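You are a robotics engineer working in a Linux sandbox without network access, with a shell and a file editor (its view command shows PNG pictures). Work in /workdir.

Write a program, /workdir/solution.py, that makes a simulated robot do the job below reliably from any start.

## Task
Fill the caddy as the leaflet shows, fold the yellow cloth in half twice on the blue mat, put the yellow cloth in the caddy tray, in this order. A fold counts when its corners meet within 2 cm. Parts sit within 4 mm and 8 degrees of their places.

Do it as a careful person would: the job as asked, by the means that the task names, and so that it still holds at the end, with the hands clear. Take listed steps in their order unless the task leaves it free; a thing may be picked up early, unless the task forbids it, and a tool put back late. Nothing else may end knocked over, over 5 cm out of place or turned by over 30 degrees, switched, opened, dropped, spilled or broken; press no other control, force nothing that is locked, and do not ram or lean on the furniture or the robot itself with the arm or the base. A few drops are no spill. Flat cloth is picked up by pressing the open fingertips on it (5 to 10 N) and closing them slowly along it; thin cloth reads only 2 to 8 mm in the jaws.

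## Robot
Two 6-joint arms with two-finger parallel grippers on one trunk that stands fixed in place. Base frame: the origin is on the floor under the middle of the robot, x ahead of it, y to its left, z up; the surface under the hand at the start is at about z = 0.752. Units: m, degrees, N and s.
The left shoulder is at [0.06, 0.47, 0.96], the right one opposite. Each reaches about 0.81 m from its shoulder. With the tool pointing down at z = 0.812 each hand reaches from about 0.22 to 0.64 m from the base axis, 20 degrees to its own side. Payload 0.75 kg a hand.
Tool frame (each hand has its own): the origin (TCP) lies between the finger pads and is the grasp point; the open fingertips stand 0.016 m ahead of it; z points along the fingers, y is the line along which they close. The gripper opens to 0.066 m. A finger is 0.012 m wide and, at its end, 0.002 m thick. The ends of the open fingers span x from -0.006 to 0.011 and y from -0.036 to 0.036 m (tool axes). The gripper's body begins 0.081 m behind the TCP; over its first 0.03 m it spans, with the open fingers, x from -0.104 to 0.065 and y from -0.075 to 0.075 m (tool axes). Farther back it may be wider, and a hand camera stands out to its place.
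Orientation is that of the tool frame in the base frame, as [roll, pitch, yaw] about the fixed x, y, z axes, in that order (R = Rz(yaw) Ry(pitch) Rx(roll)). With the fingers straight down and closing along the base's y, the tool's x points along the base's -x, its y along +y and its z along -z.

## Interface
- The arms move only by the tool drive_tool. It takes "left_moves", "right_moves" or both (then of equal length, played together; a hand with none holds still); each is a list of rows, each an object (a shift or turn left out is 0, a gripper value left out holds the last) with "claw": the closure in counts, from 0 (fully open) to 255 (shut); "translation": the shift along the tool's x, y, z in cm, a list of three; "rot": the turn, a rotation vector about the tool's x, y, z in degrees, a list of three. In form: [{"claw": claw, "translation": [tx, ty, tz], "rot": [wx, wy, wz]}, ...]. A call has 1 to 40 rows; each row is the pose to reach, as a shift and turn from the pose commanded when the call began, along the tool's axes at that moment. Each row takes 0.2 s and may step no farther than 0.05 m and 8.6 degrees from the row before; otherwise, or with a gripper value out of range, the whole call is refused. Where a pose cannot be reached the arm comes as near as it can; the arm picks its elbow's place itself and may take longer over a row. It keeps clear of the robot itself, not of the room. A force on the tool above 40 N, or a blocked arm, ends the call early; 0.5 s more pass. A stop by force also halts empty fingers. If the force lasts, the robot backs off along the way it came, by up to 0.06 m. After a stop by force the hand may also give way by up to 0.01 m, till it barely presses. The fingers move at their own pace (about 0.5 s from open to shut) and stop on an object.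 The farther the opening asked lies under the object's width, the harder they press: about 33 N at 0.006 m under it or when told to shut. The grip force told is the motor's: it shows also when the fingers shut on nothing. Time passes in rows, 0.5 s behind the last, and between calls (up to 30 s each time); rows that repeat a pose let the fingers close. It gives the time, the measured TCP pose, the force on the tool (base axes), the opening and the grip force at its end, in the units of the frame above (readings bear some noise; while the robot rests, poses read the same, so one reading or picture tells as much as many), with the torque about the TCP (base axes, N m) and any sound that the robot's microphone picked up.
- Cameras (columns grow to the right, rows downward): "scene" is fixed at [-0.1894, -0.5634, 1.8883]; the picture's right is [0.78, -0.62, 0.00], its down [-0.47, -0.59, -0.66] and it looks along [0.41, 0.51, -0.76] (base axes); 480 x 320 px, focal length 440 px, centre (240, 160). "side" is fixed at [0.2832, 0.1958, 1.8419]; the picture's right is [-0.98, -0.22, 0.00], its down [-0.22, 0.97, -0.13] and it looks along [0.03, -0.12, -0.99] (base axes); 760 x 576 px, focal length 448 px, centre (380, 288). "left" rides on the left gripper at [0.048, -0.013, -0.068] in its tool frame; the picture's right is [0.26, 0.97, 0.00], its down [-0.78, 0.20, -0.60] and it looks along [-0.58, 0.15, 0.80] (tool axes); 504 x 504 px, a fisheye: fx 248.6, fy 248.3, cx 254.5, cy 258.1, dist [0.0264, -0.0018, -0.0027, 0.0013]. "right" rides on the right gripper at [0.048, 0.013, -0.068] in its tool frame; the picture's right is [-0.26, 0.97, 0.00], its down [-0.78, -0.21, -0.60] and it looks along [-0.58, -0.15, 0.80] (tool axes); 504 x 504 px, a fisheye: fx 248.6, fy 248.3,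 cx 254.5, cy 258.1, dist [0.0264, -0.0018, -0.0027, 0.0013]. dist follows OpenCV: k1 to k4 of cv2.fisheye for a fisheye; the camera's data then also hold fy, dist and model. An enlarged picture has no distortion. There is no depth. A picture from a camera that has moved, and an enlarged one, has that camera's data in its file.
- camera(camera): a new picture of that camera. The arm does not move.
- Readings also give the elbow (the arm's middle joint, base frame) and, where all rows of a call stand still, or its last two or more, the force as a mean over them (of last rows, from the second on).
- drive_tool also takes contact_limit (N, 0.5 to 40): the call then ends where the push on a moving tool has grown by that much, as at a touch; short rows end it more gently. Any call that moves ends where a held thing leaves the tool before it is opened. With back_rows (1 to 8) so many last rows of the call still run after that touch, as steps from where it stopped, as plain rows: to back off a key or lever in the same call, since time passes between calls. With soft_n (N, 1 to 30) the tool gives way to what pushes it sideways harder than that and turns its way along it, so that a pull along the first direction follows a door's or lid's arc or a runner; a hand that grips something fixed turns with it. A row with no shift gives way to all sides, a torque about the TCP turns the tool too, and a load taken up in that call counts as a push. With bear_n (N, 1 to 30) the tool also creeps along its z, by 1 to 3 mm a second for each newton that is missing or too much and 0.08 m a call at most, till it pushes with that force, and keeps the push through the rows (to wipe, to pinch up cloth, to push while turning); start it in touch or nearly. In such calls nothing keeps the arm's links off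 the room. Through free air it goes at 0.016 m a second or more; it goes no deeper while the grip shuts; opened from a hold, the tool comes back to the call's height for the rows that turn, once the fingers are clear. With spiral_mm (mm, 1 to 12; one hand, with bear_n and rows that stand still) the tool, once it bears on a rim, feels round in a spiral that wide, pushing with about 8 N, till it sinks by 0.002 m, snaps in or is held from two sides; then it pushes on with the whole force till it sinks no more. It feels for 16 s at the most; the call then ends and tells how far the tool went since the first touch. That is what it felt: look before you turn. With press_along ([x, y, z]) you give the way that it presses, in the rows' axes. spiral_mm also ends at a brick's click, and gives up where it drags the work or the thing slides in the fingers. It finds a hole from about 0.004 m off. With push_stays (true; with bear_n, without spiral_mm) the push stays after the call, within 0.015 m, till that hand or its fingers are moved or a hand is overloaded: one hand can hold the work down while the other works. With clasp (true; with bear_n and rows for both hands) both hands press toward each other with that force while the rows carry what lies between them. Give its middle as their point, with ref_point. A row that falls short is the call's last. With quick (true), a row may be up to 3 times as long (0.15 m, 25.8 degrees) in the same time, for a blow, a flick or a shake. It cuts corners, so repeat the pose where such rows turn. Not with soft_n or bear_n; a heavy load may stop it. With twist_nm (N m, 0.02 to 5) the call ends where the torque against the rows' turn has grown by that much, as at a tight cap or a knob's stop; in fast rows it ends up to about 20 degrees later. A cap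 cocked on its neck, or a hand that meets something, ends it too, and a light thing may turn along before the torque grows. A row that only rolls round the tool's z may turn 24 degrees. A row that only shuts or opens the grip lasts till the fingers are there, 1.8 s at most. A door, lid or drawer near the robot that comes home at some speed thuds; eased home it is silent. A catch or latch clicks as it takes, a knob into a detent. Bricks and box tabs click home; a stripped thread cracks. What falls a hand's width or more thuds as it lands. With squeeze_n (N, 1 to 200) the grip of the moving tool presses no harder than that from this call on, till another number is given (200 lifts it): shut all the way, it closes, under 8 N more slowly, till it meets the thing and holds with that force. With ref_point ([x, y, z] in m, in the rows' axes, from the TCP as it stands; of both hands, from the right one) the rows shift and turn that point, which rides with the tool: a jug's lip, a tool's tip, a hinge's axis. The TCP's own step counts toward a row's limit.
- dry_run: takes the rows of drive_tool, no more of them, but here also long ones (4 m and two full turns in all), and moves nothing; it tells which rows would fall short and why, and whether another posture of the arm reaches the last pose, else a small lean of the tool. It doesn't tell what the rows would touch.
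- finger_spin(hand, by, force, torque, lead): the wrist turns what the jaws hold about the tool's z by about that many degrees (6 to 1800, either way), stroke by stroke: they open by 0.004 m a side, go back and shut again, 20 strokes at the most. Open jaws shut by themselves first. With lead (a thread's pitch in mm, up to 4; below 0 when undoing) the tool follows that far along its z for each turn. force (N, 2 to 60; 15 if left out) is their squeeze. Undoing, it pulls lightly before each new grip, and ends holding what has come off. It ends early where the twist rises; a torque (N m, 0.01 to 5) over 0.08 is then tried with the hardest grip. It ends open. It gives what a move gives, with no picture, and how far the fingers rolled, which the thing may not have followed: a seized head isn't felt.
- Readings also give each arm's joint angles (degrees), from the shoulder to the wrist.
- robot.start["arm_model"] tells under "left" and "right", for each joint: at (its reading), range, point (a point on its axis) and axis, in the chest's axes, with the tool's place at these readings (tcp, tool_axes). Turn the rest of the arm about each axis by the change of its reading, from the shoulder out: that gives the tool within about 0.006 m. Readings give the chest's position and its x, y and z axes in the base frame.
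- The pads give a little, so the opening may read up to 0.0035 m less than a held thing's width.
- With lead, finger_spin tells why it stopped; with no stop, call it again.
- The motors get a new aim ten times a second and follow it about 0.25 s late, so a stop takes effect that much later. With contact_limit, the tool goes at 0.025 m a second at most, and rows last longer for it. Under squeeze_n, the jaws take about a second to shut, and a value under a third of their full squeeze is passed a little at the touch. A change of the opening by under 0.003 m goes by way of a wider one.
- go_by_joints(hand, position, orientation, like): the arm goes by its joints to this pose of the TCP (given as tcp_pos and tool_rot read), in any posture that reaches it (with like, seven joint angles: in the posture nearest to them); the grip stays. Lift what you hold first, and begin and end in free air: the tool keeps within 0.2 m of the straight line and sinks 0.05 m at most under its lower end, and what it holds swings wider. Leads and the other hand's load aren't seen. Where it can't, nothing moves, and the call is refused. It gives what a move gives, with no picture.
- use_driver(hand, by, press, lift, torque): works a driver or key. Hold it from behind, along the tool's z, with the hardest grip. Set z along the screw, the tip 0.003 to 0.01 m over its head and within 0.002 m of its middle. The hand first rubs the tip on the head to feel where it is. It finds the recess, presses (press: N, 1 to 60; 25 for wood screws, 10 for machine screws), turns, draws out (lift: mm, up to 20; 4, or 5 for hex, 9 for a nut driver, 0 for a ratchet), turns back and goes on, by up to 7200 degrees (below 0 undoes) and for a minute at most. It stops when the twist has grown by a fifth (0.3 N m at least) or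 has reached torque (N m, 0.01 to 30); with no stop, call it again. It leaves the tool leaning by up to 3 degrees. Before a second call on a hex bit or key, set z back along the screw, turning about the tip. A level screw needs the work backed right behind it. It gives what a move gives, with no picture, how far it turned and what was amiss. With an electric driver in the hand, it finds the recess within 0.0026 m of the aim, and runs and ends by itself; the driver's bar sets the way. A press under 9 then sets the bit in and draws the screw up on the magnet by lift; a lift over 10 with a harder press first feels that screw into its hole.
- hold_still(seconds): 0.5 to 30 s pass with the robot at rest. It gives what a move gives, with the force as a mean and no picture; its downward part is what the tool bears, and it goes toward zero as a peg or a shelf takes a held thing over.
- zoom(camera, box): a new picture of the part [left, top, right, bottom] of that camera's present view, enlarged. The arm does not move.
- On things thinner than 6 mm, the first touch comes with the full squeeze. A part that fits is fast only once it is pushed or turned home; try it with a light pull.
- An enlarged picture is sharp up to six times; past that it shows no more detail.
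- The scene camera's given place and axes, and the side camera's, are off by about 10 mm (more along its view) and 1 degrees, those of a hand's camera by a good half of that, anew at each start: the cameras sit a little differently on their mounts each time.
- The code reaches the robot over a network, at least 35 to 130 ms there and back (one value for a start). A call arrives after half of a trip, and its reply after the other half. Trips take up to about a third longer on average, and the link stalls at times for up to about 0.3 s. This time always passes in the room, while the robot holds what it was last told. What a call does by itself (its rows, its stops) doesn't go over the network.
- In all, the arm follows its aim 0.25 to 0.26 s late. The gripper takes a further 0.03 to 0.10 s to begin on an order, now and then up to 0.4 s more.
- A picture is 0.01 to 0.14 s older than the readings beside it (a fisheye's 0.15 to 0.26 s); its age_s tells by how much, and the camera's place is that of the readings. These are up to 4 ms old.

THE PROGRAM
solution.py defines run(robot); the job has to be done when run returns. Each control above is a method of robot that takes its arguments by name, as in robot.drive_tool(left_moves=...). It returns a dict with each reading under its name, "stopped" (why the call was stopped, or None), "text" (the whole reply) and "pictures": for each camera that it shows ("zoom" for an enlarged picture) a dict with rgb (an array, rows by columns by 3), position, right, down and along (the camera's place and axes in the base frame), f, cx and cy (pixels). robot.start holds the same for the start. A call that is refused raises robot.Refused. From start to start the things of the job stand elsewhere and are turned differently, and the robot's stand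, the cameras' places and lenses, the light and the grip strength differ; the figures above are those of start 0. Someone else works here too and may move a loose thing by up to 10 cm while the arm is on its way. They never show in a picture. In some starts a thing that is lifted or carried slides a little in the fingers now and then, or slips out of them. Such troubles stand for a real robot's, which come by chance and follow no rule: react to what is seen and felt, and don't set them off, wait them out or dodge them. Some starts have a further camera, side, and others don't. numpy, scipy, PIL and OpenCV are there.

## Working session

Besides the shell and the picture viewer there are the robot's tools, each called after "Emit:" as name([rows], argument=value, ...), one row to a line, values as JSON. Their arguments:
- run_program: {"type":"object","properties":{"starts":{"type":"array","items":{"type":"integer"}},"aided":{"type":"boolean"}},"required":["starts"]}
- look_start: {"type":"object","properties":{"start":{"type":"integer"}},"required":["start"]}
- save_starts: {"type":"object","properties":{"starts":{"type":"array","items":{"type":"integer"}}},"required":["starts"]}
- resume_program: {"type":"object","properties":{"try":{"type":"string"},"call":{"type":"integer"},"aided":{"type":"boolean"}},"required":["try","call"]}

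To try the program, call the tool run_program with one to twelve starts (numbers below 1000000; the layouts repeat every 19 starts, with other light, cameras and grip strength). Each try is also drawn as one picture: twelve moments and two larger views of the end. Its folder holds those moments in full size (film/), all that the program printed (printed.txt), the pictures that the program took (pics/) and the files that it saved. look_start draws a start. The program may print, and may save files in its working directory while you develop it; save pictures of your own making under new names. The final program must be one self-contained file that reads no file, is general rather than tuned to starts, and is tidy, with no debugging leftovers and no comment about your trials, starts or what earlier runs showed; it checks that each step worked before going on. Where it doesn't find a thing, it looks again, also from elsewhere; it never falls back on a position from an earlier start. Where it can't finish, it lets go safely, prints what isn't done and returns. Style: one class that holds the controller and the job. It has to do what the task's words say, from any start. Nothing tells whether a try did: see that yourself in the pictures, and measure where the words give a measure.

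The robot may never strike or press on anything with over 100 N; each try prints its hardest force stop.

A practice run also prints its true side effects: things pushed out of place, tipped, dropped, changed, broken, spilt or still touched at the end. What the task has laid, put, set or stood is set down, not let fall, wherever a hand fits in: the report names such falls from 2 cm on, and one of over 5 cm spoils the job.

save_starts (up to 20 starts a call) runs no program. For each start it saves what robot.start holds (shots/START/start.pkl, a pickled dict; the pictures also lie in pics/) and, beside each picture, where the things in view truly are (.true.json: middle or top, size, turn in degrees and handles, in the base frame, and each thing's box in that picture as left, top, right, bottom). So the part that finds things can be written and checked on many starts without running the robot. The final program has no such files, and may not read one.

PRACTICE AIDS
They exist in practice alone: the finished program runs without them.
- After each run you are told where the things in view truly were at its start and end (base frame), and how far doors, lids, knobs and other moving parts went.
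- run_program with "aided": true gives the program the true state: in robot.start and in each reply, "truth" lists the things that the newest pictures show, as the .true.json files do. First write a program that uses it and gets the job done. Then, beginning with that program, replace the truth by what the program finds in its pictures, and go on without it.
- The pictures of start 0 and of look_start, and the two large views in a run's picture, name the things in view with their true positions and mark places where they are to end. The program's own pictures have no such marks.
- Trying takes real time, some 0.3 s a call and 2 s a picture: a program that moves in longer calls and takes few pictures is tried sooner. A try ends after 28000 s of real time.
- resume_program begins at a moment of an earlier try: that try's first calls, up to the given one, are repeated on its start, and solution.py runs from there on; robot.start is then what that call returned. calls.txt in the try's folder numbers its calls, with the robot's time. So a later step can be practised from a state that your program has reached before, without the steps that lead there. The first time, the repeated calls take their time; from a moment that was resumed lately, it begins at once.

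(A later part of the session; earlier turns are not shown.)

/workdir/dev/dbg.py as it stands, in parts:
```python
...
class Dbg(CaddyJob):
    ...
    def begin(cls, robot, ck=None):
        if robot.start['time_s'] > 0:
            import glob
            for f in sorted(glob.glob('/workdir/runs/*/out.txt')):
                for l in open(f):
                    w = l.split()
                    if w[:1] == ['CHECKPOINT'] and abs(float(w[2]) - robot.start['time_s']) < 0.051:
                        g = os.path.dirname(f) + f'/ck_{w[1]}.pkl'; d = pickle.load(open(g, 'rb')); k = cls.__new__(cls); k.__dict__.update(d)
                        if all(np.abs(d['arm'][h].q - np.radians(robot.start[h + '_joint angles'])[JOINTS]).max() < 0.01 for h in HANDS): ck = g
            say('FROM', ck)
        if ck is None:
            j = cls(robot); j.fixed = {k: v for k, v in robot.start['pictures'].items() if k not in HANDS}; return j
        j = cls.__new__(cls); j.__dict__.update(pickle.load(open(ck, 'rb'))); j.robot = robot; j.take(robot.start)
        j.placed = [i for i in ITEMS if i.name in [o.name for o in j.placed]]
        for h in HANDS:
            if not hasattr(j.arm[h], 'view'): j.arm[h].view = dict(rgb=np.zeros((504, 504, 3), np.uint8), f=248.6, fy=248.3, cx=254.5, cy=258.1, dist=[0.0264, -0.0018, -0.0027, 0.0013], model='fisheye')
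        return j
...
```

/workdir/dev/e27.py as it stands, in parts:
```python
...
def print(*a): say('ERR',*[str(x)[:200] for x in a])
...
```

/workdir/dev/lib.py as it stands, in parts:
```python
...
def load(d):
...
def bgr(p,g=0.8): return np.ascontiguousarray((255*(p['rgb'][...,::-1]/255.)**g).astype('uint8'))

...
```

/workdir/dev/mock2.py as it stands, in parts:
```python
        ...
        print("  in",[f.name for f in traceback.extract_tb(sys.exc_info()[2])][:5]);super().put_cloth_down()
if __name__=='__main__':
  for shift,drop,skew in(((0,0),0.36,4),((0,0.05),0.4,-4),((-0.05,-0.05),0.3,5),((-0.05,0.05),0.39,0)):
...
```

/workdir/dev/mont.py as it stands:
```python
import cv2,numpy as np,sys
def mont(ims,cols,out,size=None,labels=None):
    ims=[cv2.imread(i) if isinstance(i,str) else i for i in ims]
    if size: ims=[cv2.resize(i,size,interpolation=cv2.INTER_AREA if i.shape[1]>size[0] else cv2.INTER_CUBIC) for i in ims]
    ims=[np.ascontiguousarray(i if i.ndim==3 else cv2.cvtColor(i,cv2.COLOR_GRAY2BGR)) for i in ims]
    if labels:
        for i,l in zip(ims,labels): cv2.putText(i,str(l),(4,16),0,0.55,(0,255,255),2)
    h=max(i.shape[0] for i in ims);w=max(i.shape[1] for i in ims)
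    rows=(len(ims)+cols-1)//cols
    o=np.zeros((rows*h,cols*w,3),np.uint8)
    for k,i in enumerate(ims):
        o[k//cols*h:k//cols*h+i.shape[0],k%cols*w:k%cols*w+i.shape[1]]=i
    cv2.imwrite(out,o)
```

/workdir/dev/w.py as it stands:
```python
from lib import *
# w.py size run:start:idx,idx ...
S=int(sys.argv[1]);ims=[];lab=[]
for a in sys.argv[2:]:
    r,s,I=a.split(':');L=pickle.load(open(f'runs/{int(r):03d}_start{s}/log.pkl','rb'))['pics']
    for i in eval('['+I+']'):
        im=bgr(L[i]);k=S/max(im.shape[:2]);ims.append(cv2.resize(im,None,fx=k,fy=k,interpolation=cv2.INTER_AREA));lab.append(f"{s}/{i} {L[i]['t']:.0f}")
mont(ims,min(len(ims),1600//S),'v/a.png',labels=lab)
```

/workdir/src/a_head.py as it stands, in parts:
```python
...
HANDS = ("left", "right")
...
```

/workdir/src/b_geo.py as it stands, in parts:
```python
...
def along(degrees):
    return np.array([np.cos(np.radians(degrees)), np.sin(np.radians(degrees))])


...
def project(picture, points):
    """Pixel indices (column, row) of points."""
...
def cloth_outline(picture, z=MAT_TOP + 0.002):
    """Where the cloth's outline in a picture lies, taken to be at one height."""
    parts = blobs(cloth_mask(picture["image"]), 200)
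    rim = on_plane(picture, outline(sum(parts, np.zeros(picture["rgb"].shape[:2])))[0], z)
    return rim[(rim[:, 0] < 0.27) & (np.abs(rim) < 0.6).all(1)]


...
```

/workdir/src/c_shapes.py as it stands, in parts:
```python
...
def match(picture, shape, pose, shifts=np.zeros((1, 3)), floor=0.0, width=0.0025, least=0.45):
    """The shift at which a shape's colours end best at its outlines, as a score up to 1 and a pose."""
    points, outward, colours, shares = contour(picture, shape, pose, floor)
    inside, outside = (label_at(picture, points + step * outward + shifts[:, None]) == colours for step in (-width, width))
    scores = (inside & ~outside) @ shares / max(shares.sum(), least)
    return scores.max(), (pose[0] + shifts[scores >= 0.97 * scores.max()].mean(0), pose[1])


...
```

```bash
cd /workdir && grep -n "def hands_apart" -A22 src/c_shapes.py; grep -n "def hand_distance" -B25 -A16 src/c_shapes.py
```

```text
91:def hands_apart(first, second):
92-    """The room between two hands at given poses."""
93-    body = np.stack(np.meshgrid(np.linspace(-0.104, 0.09, 7), np.linspace(-0.075, 0.075, 6), [-0.081, -0.13, -0.18]), -1)
94-    return hand_distance(second[0] + body.reshape(-1, 3) @ second[1].T, first, FULL_GAP)
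95-
96-
97-def in_view(picture, points):
98-    """Which points a hand camera's picture covers and the fingers leave free."""
99-    pixels, size = project(picture, points), np.array(picture["rgb"].shape[1::-1])
100-    way = unit(points - picture["eye"])
101-    position, axes = picture["tool"]
102-    reach = np.minimum(np.arange(0.02, 0.13, 0.003), np.linalg.norm(points - picture["eye"], axis=1)[:, None] - 0.004)
103-    passed = (picture["eye"] + reach[..., None] * way[:, None] - position) @ axes
104-    return (((pixels > 4) & (pixels < size - 5)).all(1) & (way @ picture["axes"][:, 2] > 0.5)
105-            & (finger_distance(passed, picture["gap"]).min(1) > 0.0005))
106-
107-
108-def covers(picture, shape, pose, points):
109-    """Which points a turned shape hides."""
110-    passed = points[:, None] + np.arange(0.002, 0.12, 0.002)[:, None] * unit(picture["eye"] - points)[:, None]
111-    x, y, z = np.moveaxis((passed - pose[0]) @ pose[1], -1, 0)
112-    return (np.hypot(x, y) < np.interp(z, shape.heights, shape.radii, 0, 0) - 4e-4).any(1)
113-
59-    make_item("mist bottle", 32, 58, 76, (WHITE, BLUE),
60-              [(0, 16, VAGUE), (14.5, 16, BLUE), (65, 16, VAGUE), (74, 16, VAGUE), (84, 10.5, WHITE), (110.2, 10.5, WHITE), (112, 8.8, WHITE)]),
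61-    make_item("dusting brush", 32, 56, 33, (RED, DARK),
62-              [(0, 12, RED), (49.5, 12, VAGUE), (61, 11, DARK), (83, 15.5, DARK), (89, 12, DARK), (93, 6.7, DARK)]),
63-    make_item("swab box", 4, 62, -8, (GREEN,), [(0, 13, GREEN), (80, 13, GREEN)]),
64-    make_item("lens pen", 32, 66, -45, (ORANGE,), [(0, 10, DARK), (58, 10, ORANGE), (90, 9.8, ORANGE), (92, 8, ORANGE)]),
65-    make_item("dropper bottle", 32, 54, -80, (PURPLE, WHITE),
66-              [(0, 11.5, PURPLE), (56, 11.5, PURPLE), (62.5, 7.9, WHITE), (72.7, 7.9, WHITE), (86, 4, WHITE)]),
67-]
68-
69-BAR_TOP, BAR_FRONT, SOCKET_FLOOR = 0.784, 0.072, 0.754
70-TRAY_MIDDLE, CADDY_HALF = np.array([-0.028, 0]), np.array([0.128, 0.1])
71-CADDY = SimpleNamespace(heights=[0], radii=[0], faded=0, edges=np.concatenate(
72-    [solid(4, [(2, 1, WHITE), (34, 1, WHITE), (34, 0, WHITE)], (100, 0), (28, 100)),
73-     solid(4, [(2, 100, WHITE), (17, 100, WHITE), (17, 0, WHITE)], (-28, 0))]
74-    + [solid(4 if item.square else 32, [(34, half + 1, WHITE), (34, half, WHITE), (33, half, WHITE)], 1000 * item.socket)
75-       for item in ITEMS for half in [1000 * item.radii[1] + 1.5]]))
76-
77-
78-def finger_distance(points, gap):
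79-    """Rough distance from the fingers of points given in the tool's axes."""
80-    x, y, back = points[..., 0], np.abs(points[..., 1]) - gap / 2, TIP_AHEAD - points[..., 2]
81-    return np.max([-back, -0.004 - 0.17 * back - x, x - TIP_CORNER - 0.35 * back, -y, y - 0.003 - 0.32 * back], 0)
82-
83-
84:def hand_distance(points, pose, gap):
85-    """Least distance of some points from the fingers and the gripper's body."""
86-    local = (points - pose[0]) @ pose[1]
87-    body = np.max([local[:, 2] + 0.081, -0.104 - local[:, 0], local[:, 0] - 0.09, np.abs(local[:, 1]) - 0.075], 0)
88-    return np.minimum(finger_distance(local, gap), body).min(initial=1)
89-
90-
91-def hands_apart(first, second):
92-    """The room between two hands at given poses."""
93-    body = np.stack(np.meshgrid(np.linspace(-0.104, 0.09, 7), np.linspace(-0.075, 0.075, 6), [-0.081, -0.13, -0.18]), -1)
94-    return hand_distance(second[0] + body.reshape(-1, 3) @ second[1].T, first, FULL_GAP)
95-
96-
97-def in_view(picture, points):
98-    """Which points a hand camera's picture covers and the fingers leave free."""
99-    pixels, size = project(picture, points), np.array(picture["rgb"].shape[1::-1])
100-    way = unit(points - picture["eye"])
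```

```bash
cd /workdir && python3 dev/w.py 260 "37:114:0,1,2,4,5,11" "37:115:0,1,2,4,9,11" "37:117:0,2,3,5,18,20" "37:118:0,1,2,4,10,12" "37:120:0,1,2,3,4,8" "37:123:0,1,2,4,9,11"
```

```text
(no output)
```

View /workdir/v/a.png

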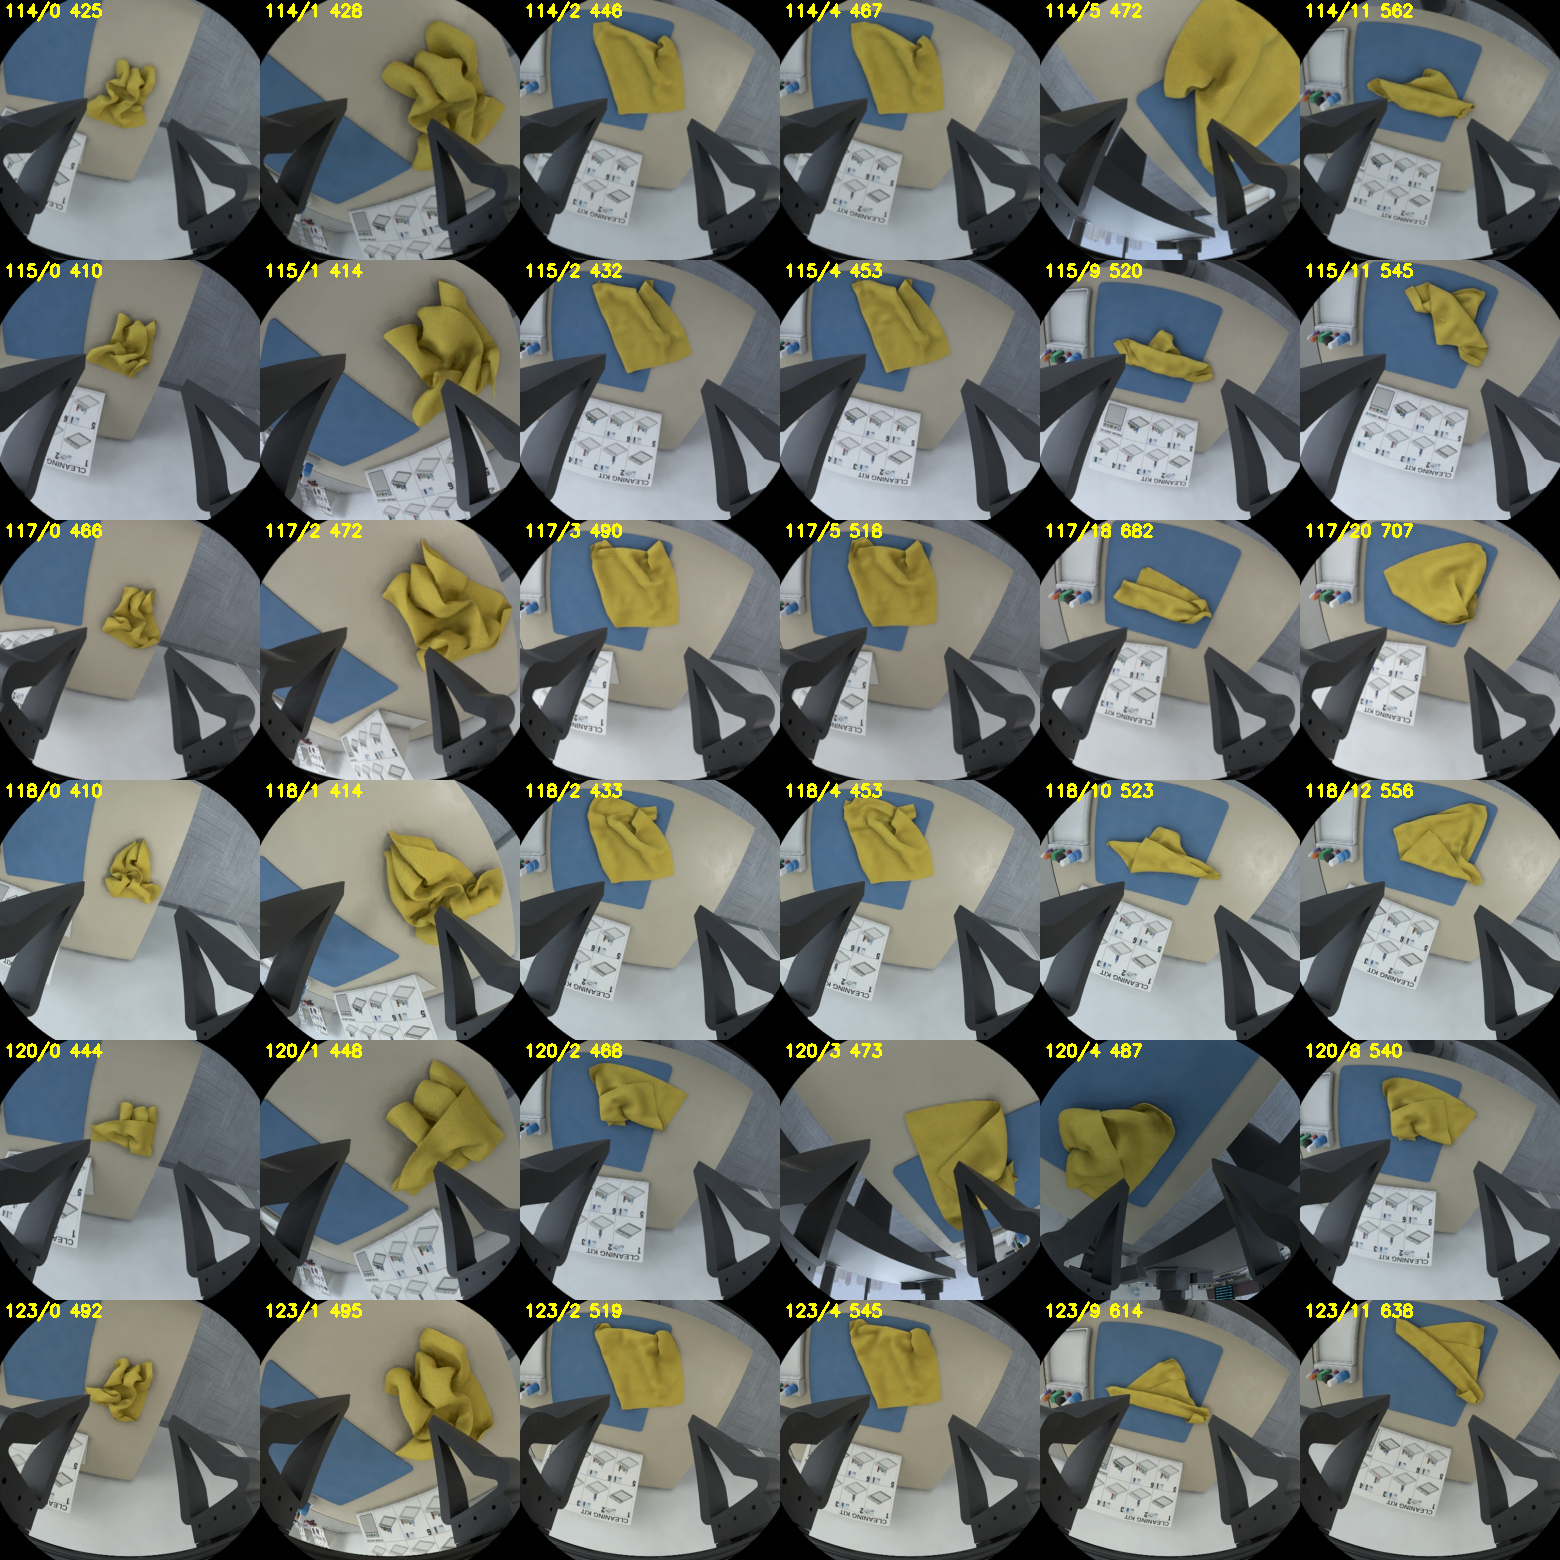

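```bash
cd /workdir && cat > dev/b3.py <<'E'
from lib import *
import re
def rectify(p,c,half,S,z=0.756):
    g=np.linspace(half,-half,S);X,Y=np.meshgrid(g,g,indexing='ij')
    P=np.stack([c[0]+X,c[1]+Y,np.full_like(X,z)],-1)
    return cv2.remap(bgr(p,0.7),project(p,P).astype(np.float32),None,cv2.INTER_CUBIC)
def mark(im,c,half,xy,col):
    S=im.shape[0];u=(c[1]+half-xy[1])/2/half*S;v=(c[0]+half-xy[0])/2/half*S;cv2.circle(im,(int(u),int(v)),4,col,1,cv2.LINE_AA)
def events(d):
    C=None;out=[]
    for l in open(d+'/out.txt'):
        if l.startswith('  cloth'): C=np.array(eval(l[l.index('[['):l.index(']]')+2]))/1000
        m=re.match(r'\s*([\d.]+) scoop (\w+) -> (\(.*\)) p(\d+)',l)
        if m: out.append((int(m[4]),m[2],eval(m[3]),C))
    return out
if __name__=='__main__':
    ims=[];lab=[]
    for s in sys.argv[3].split(','):
        d=f'runs/{int(sys.argv[1]):03d}_start{s}';L=pickle.load(open(d+'/log.pkl','rb'))['pics'];E=[e for e in events(d) if e[2][0]]
        for k in eval(sys.argv[2]):
            if k>=len(E): ims.append(np.zeros((260,260,3),np.uint8));lab.append('');continue
            n,h,r,C=E[k];c=np.array(r[1])/1000;im=rectify(L[n],c+0.02*along(r[2]),0.06,260);c2=c+0.02*along(r[2])
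            for q in C: mark(im,c2,0.06,q,(0,0,255))
            mark(im,c2,0.06,c,(255,0,0));mark(im,c2,0.06,c+0.024*along(r[2]),(0,255,0));ims.append(im);lab.append(f'{s}/{n} {h[0]} g{r[5]*1000:.1f}')
    mont(ims,6,'v/a.png',labels=lab)
E
python3 dev/b3.py 37 "[0,1,2]" 114,115,117,118,119,120,121,123,124,125,126,132
```

```text
(no output)
```

View /workdir/v/a.png

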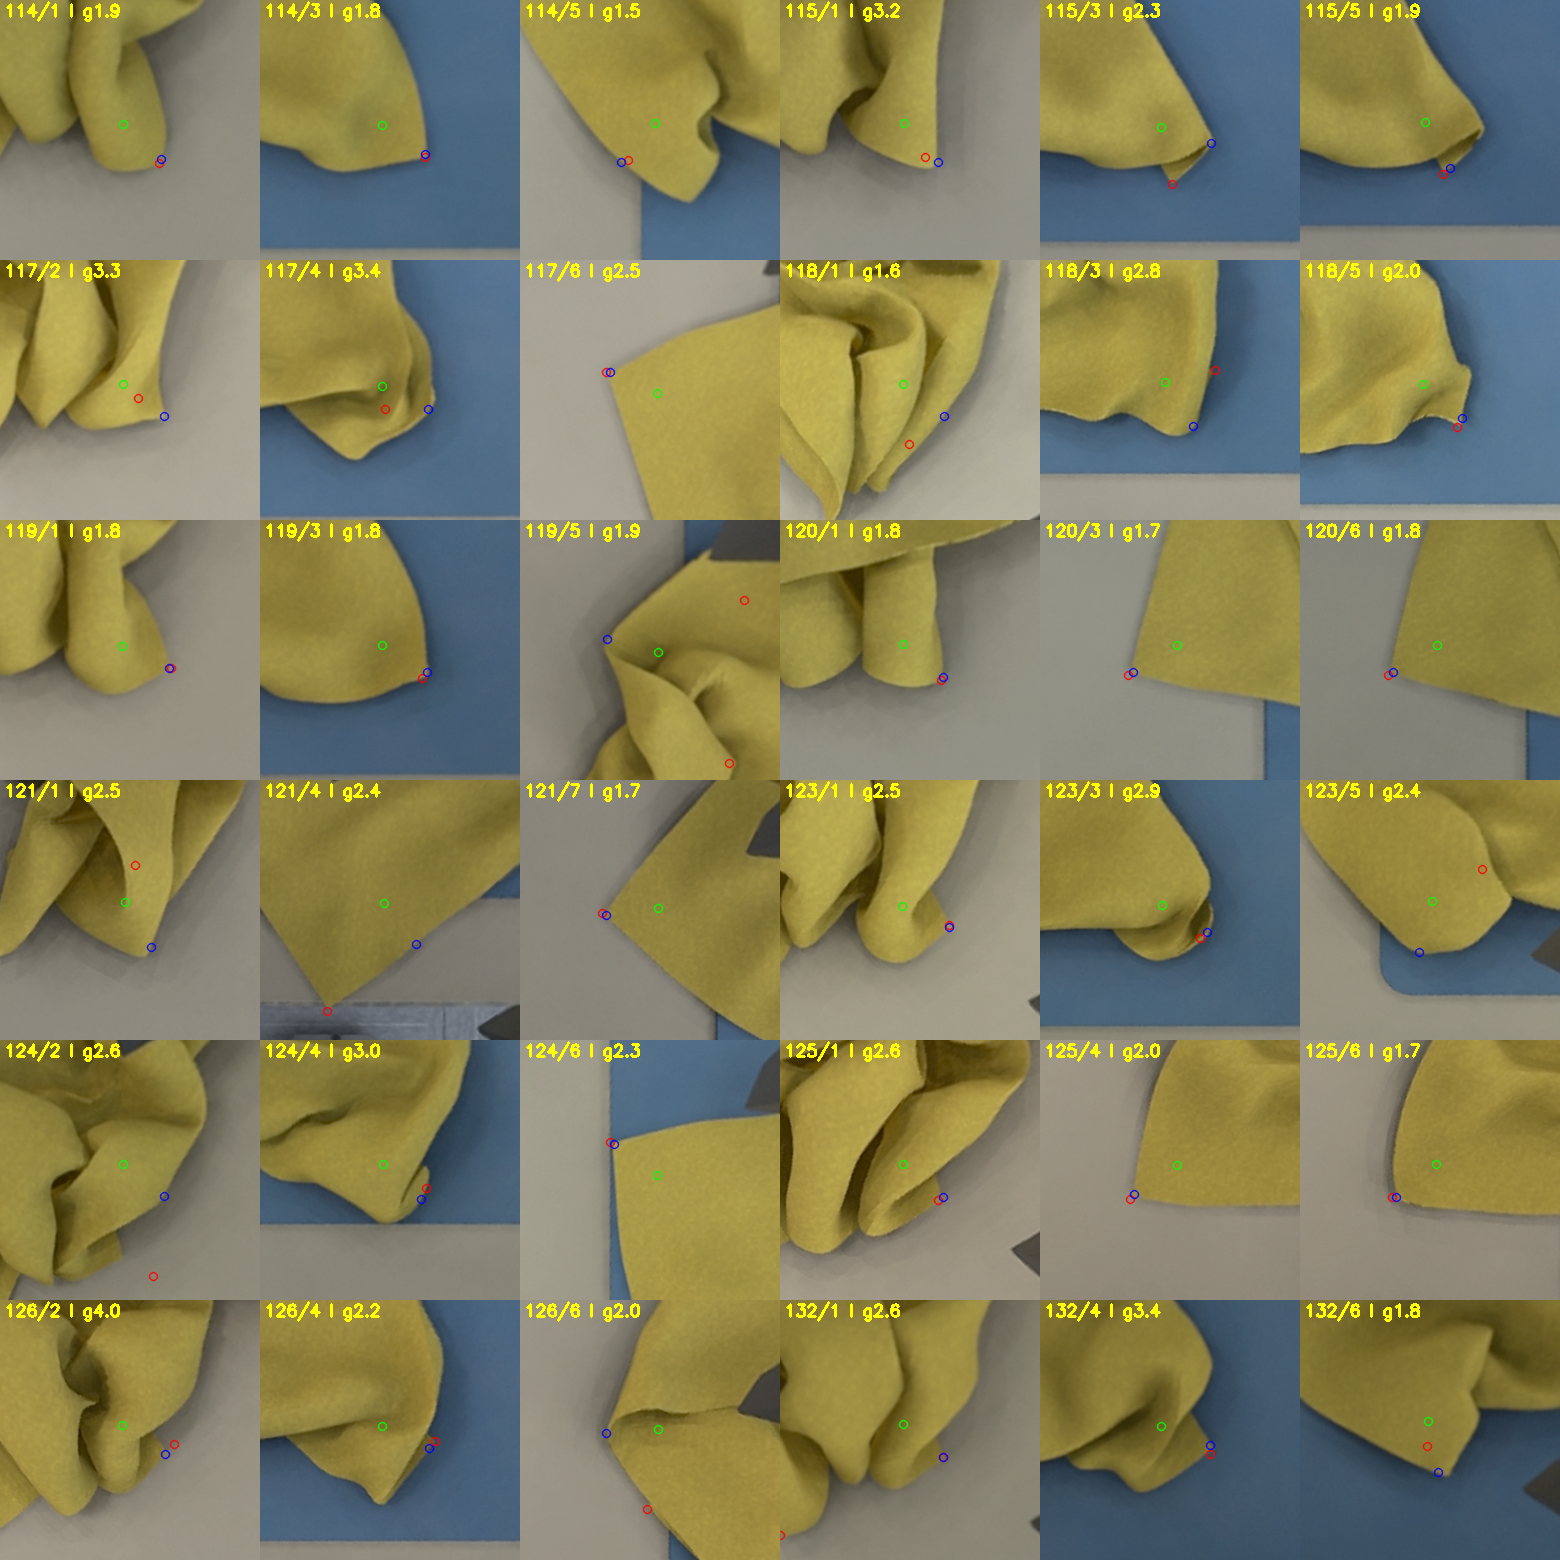

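```bash
cd /workdir && cat > dev/b4.py <<'E'
from b3 import *
# follow one true corner through the overview pictures: b4.py run starts corner
ims=[];lab=[];K=int(sys.argv[3])
for s in sys.argv[2].split(','):
    d=f'runs/{int(sys.argv[1]):03d}_start{s}';L=pickle.load(open(d+'/log.pkl','rb'))['pics'];row=[];last=None
    lines=open(d+'/out.txt').read().split('VARIANT')[1].split('\n');n=-1
    for l in lines:
        m=re.search(r' p(\d+)$',l)
        if m: n=int(m[1])
        if l.startswith('  cloth') and 'start' not in l:
            C=np.array(eval(l[l.index('[['):l.index(']]')+2]))/1000
            if last is not None and np.linalg.norm(C[K]-last)<0.03: continue
            last=C[K];c=[p for p in L[n+1:n+4] if p['camera'] in HANDS]
            if not c: continue
            p=c[0];im=rectify(p,C[K],0.06,200,C[K][2]);mark(im,C[K],0.06,C[K],(0,0,255));row.append((im,f'{s} {l.split()[1][:8]} {p["n"]}'))
    row=(row+[(np.zeros((200,200,3),np.uint8),'')]*6)[:6];ims+=[r[0] for r in row];lab+=[r[1] for r in row]
mont(ims,6,'v/a.png',labels=lab)
E
python3 dev/b4.py 37 115,117,118,123,124,126,132 1; sed -n '/VARIANT/,$p' runs/037_start121/out.txt | grep -v ' look \|VARIANT\|cloth spread' | sed "s/, 7[0-9][0-9]\]/]/g; s/\.0,/,/g; s/\.0\]/]/g; s/'tilt', //; s/, /,/g" | cut -c1-150 | sed -n 12,30p
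```

```text
  cloth put_cloth_down [[-66,89],[-92,-116],[-43,94],[18,275]] d [207,24,204,216,406,191] 0.68 0.783
 482.6 scoop left -> (True,[-109,186],-40,2,0.0026,14.3) p14
 497.8 scoop right -> (True,[-109,-98],44,2,0.0016,32.7) p15
 503.9 stretch -> (272,271) p15
ERR the cloth is not where it was
  cloth put_cloth_down [[-24,-29],[-57,-24],[-97,-37],[101,160]] d [34,74,227,44,242,280] 0.33 0.789
 545.2 scoop left -> (True,[81,39],151,15,0.0022,7.7) p18
 552.9 hanging_length -> 249 p19
 578.1 scoop left -> (True,[29,29],175,3,0.0028,6.7) p21
 585.9 hanging_length -> 291 p22
 605.4 scoop right -> (True,[-71,-78],64,1,0.0019,13.7) p24
ERR the hands would meet
  cloth put_cloth_down [[-68,-79],[-10,-16],[17,108],[-121,49]] d [86,206,139,127,129,150] 0.33 0.792
 637.4 scoop left -> (True,[2,-10],147,17,0.0018,18.1) p26
 645.7 hanging_length -> 400 p27
 665.5 scoop right -> (False,[-122,14],-43,5,0.0001,5.4) p29
   stopped 678.0 stopped in row 4 (right hand): the held thing left the tool; the commanded pose is now the
 678.0 scoop right -> (False,[-117,6],-32,3,0.0003,0.1) p30
   stopped 688.6 stopped in row 4 (right hand): the held thing left the tool; the commanded pose is now the
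```

View /workdir/v/a.png

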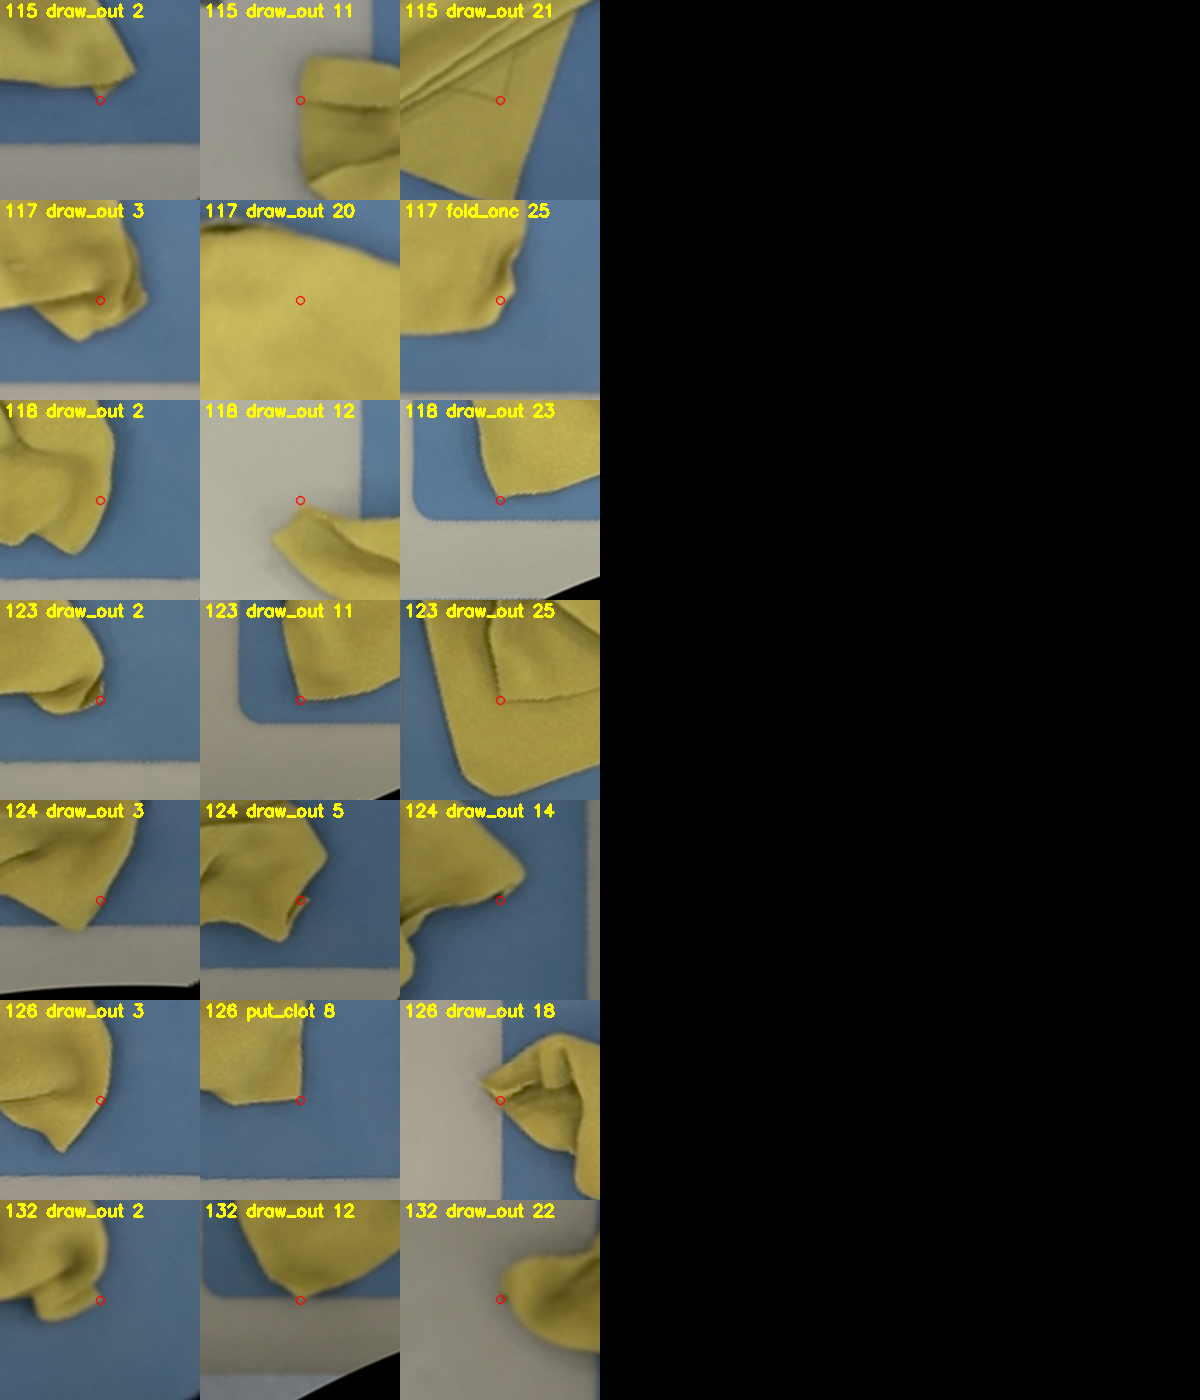

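```bash
cd /workdir && ls -l --time-style=full-iso runs/037_start114/ runs/037_start123 | awk '{print $7,$9}' | grep -v '^ ' | cut -c1-8,19- | tr '\n' ' '; cat > dev/b5.py <<'E'
from b3 import *
# overview after the k-th 'cloth' line: b5.py run starts k[,k..] [size]
ims=[];lab=[];S=int(sys.argv[4]) if len(sys.argv)>4 else 390
for s in sys.argv[2].split(','):
    d=f'runs/{int(sys.argv[1]):03d}_start{s}';L=pickle.load(open(d+'/log.pkl','rb'))['pics'];n=-1;row=[]
    for l in open(d+'/out.txt').read().split('VARIANT')[1].split('\n'):
        m=re.search(r' p(\d+)$',l)
        if m: n=int(m[1])
        if l.startswith('  cloth'): row.append((n,l.split()[1],np.array(eval(l[l.index('[['):l.index(']]')+2]))/1000))
    for k in eval('['+sys.argv[3]+']'):
        c=[p for p in L[row[k][0]+1:] if p['camera'] in HANDS] if k<len(row) else []
        if not c: ims.append(np.zeros((S,S,3),np.uint8));lab.append('');continue
        _,tag,C=row[k];rim=cloth_outline(dict(c[0],image=c[0]['rgb'].astype(np.float32)));mid=(rim.min(0)+rim.max(0))/2 if len(rim) else C.mean(0);h=0.21 if k else 0.15
        im=rectify(c[0],mid,h,S)
        for q,t in zip(C,'ABCD'): mark(im,mid,h,q,(0,0,255));cv2.putText(im,t,(int((mid[1]+h-q[1])/2/h*S)+5,int((mid[0]+h-q[0])/2/h*S)),0,0.5,(0,0,255),1,cv2.LINE_AA)
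        ims.append(im);lab.append(f'{s} {tag[:9]} p{c[0]["n"]}')
mont(ims,1600//S,'v/a.png',labels=lab)
E
python3 dev/b5.py 37 114,115,117,118,119,120,121,123,124,125,126,132 1
```

```text
00:00:00 calls.txt 02:15:02 ck_filled.pkl 02:30:47 film 00:00:00 film.png 02:15:02 items.pkl 02:30:22 log.pkl 02:30:22 out.txt 02:27:49 pics 02:04:04 printed.txt 02:04:04 solution.py 00:00:00 calls.txt 02:16:23 ck_filled.pkl 02:30:13 film 00:00:00 film.png 02:16:23 items.pkl 02:29:29 log.pkl 02:29:29 out.txt 02:29:29 pics 02:04:04 printed.txt 02:04:04 solution.py 
```

View /workdir/v/a.png

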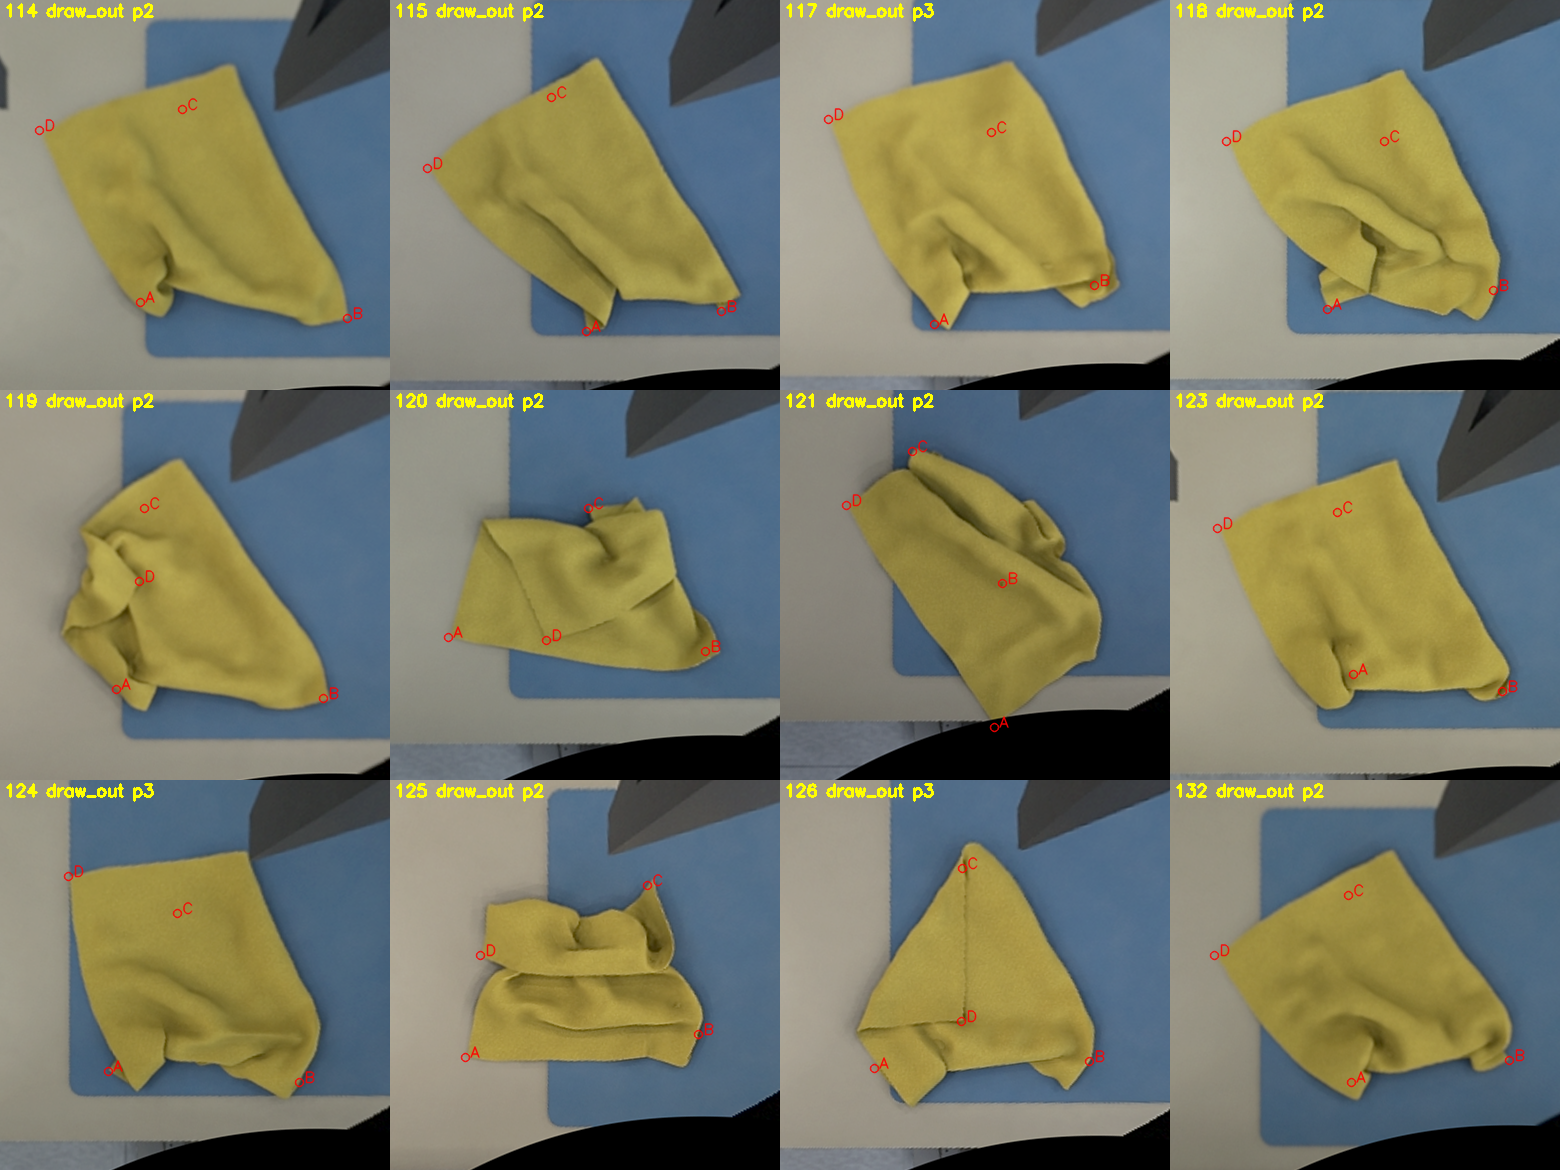

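```bash
cd /workdir && ls runs/037_start117/film runs/037_start117/pics | head -40; ls runs/037_start117/pics | wc -l; ls runs/037_start117/pics | tail -12; python3 - <<'E'
import cv2,numpy as np
a=cv2.imread('start0/pics/000_side.png');b=cv2.imread('start0/pics/000_scene.png')
print(a.shape,b.shape)
im=np.zeros((700,1600,3),np.uint8);im[:576,:760]=a;im[:560,760:]=cv2.resize(b,(840,560));cv2.imwrite('v/a.png',im[:576])
E
```

```text
runs/037_start117/film:
00_0s.png
01_36s.png
02_64s.png
03_100s.png
04_147s.png
05_184s.png
06_257s.png
07_324s.png
08_449s.png
09_621s.png
10_695s.png
11_814s.png

runs/037_start117/pics:
000_left.json
000_left.png
000_right.json
000_right.png
000_scene.json
000_scene.png
000_side.json
000_side.png
002_side.json
002_side.png
005_zoom.json
005_zoom.png
006_right.json
006_right.png
010_zoom.json
010_zoom.png
011_left.json
011_left.png
015_right.json
015_right.png
019_left.json
019_left.png
022_left.json
022_left.png
024_left.json
204
456_left.json
456_left.png
458_left.json
458_left.png
467_zoom.json
467_zoom.png
469_left.json
469_left.png
471_left.json
471_left.png
480_zoom.json
480_zoom.png
(576, 760, 3) (320, 480, 3)
```

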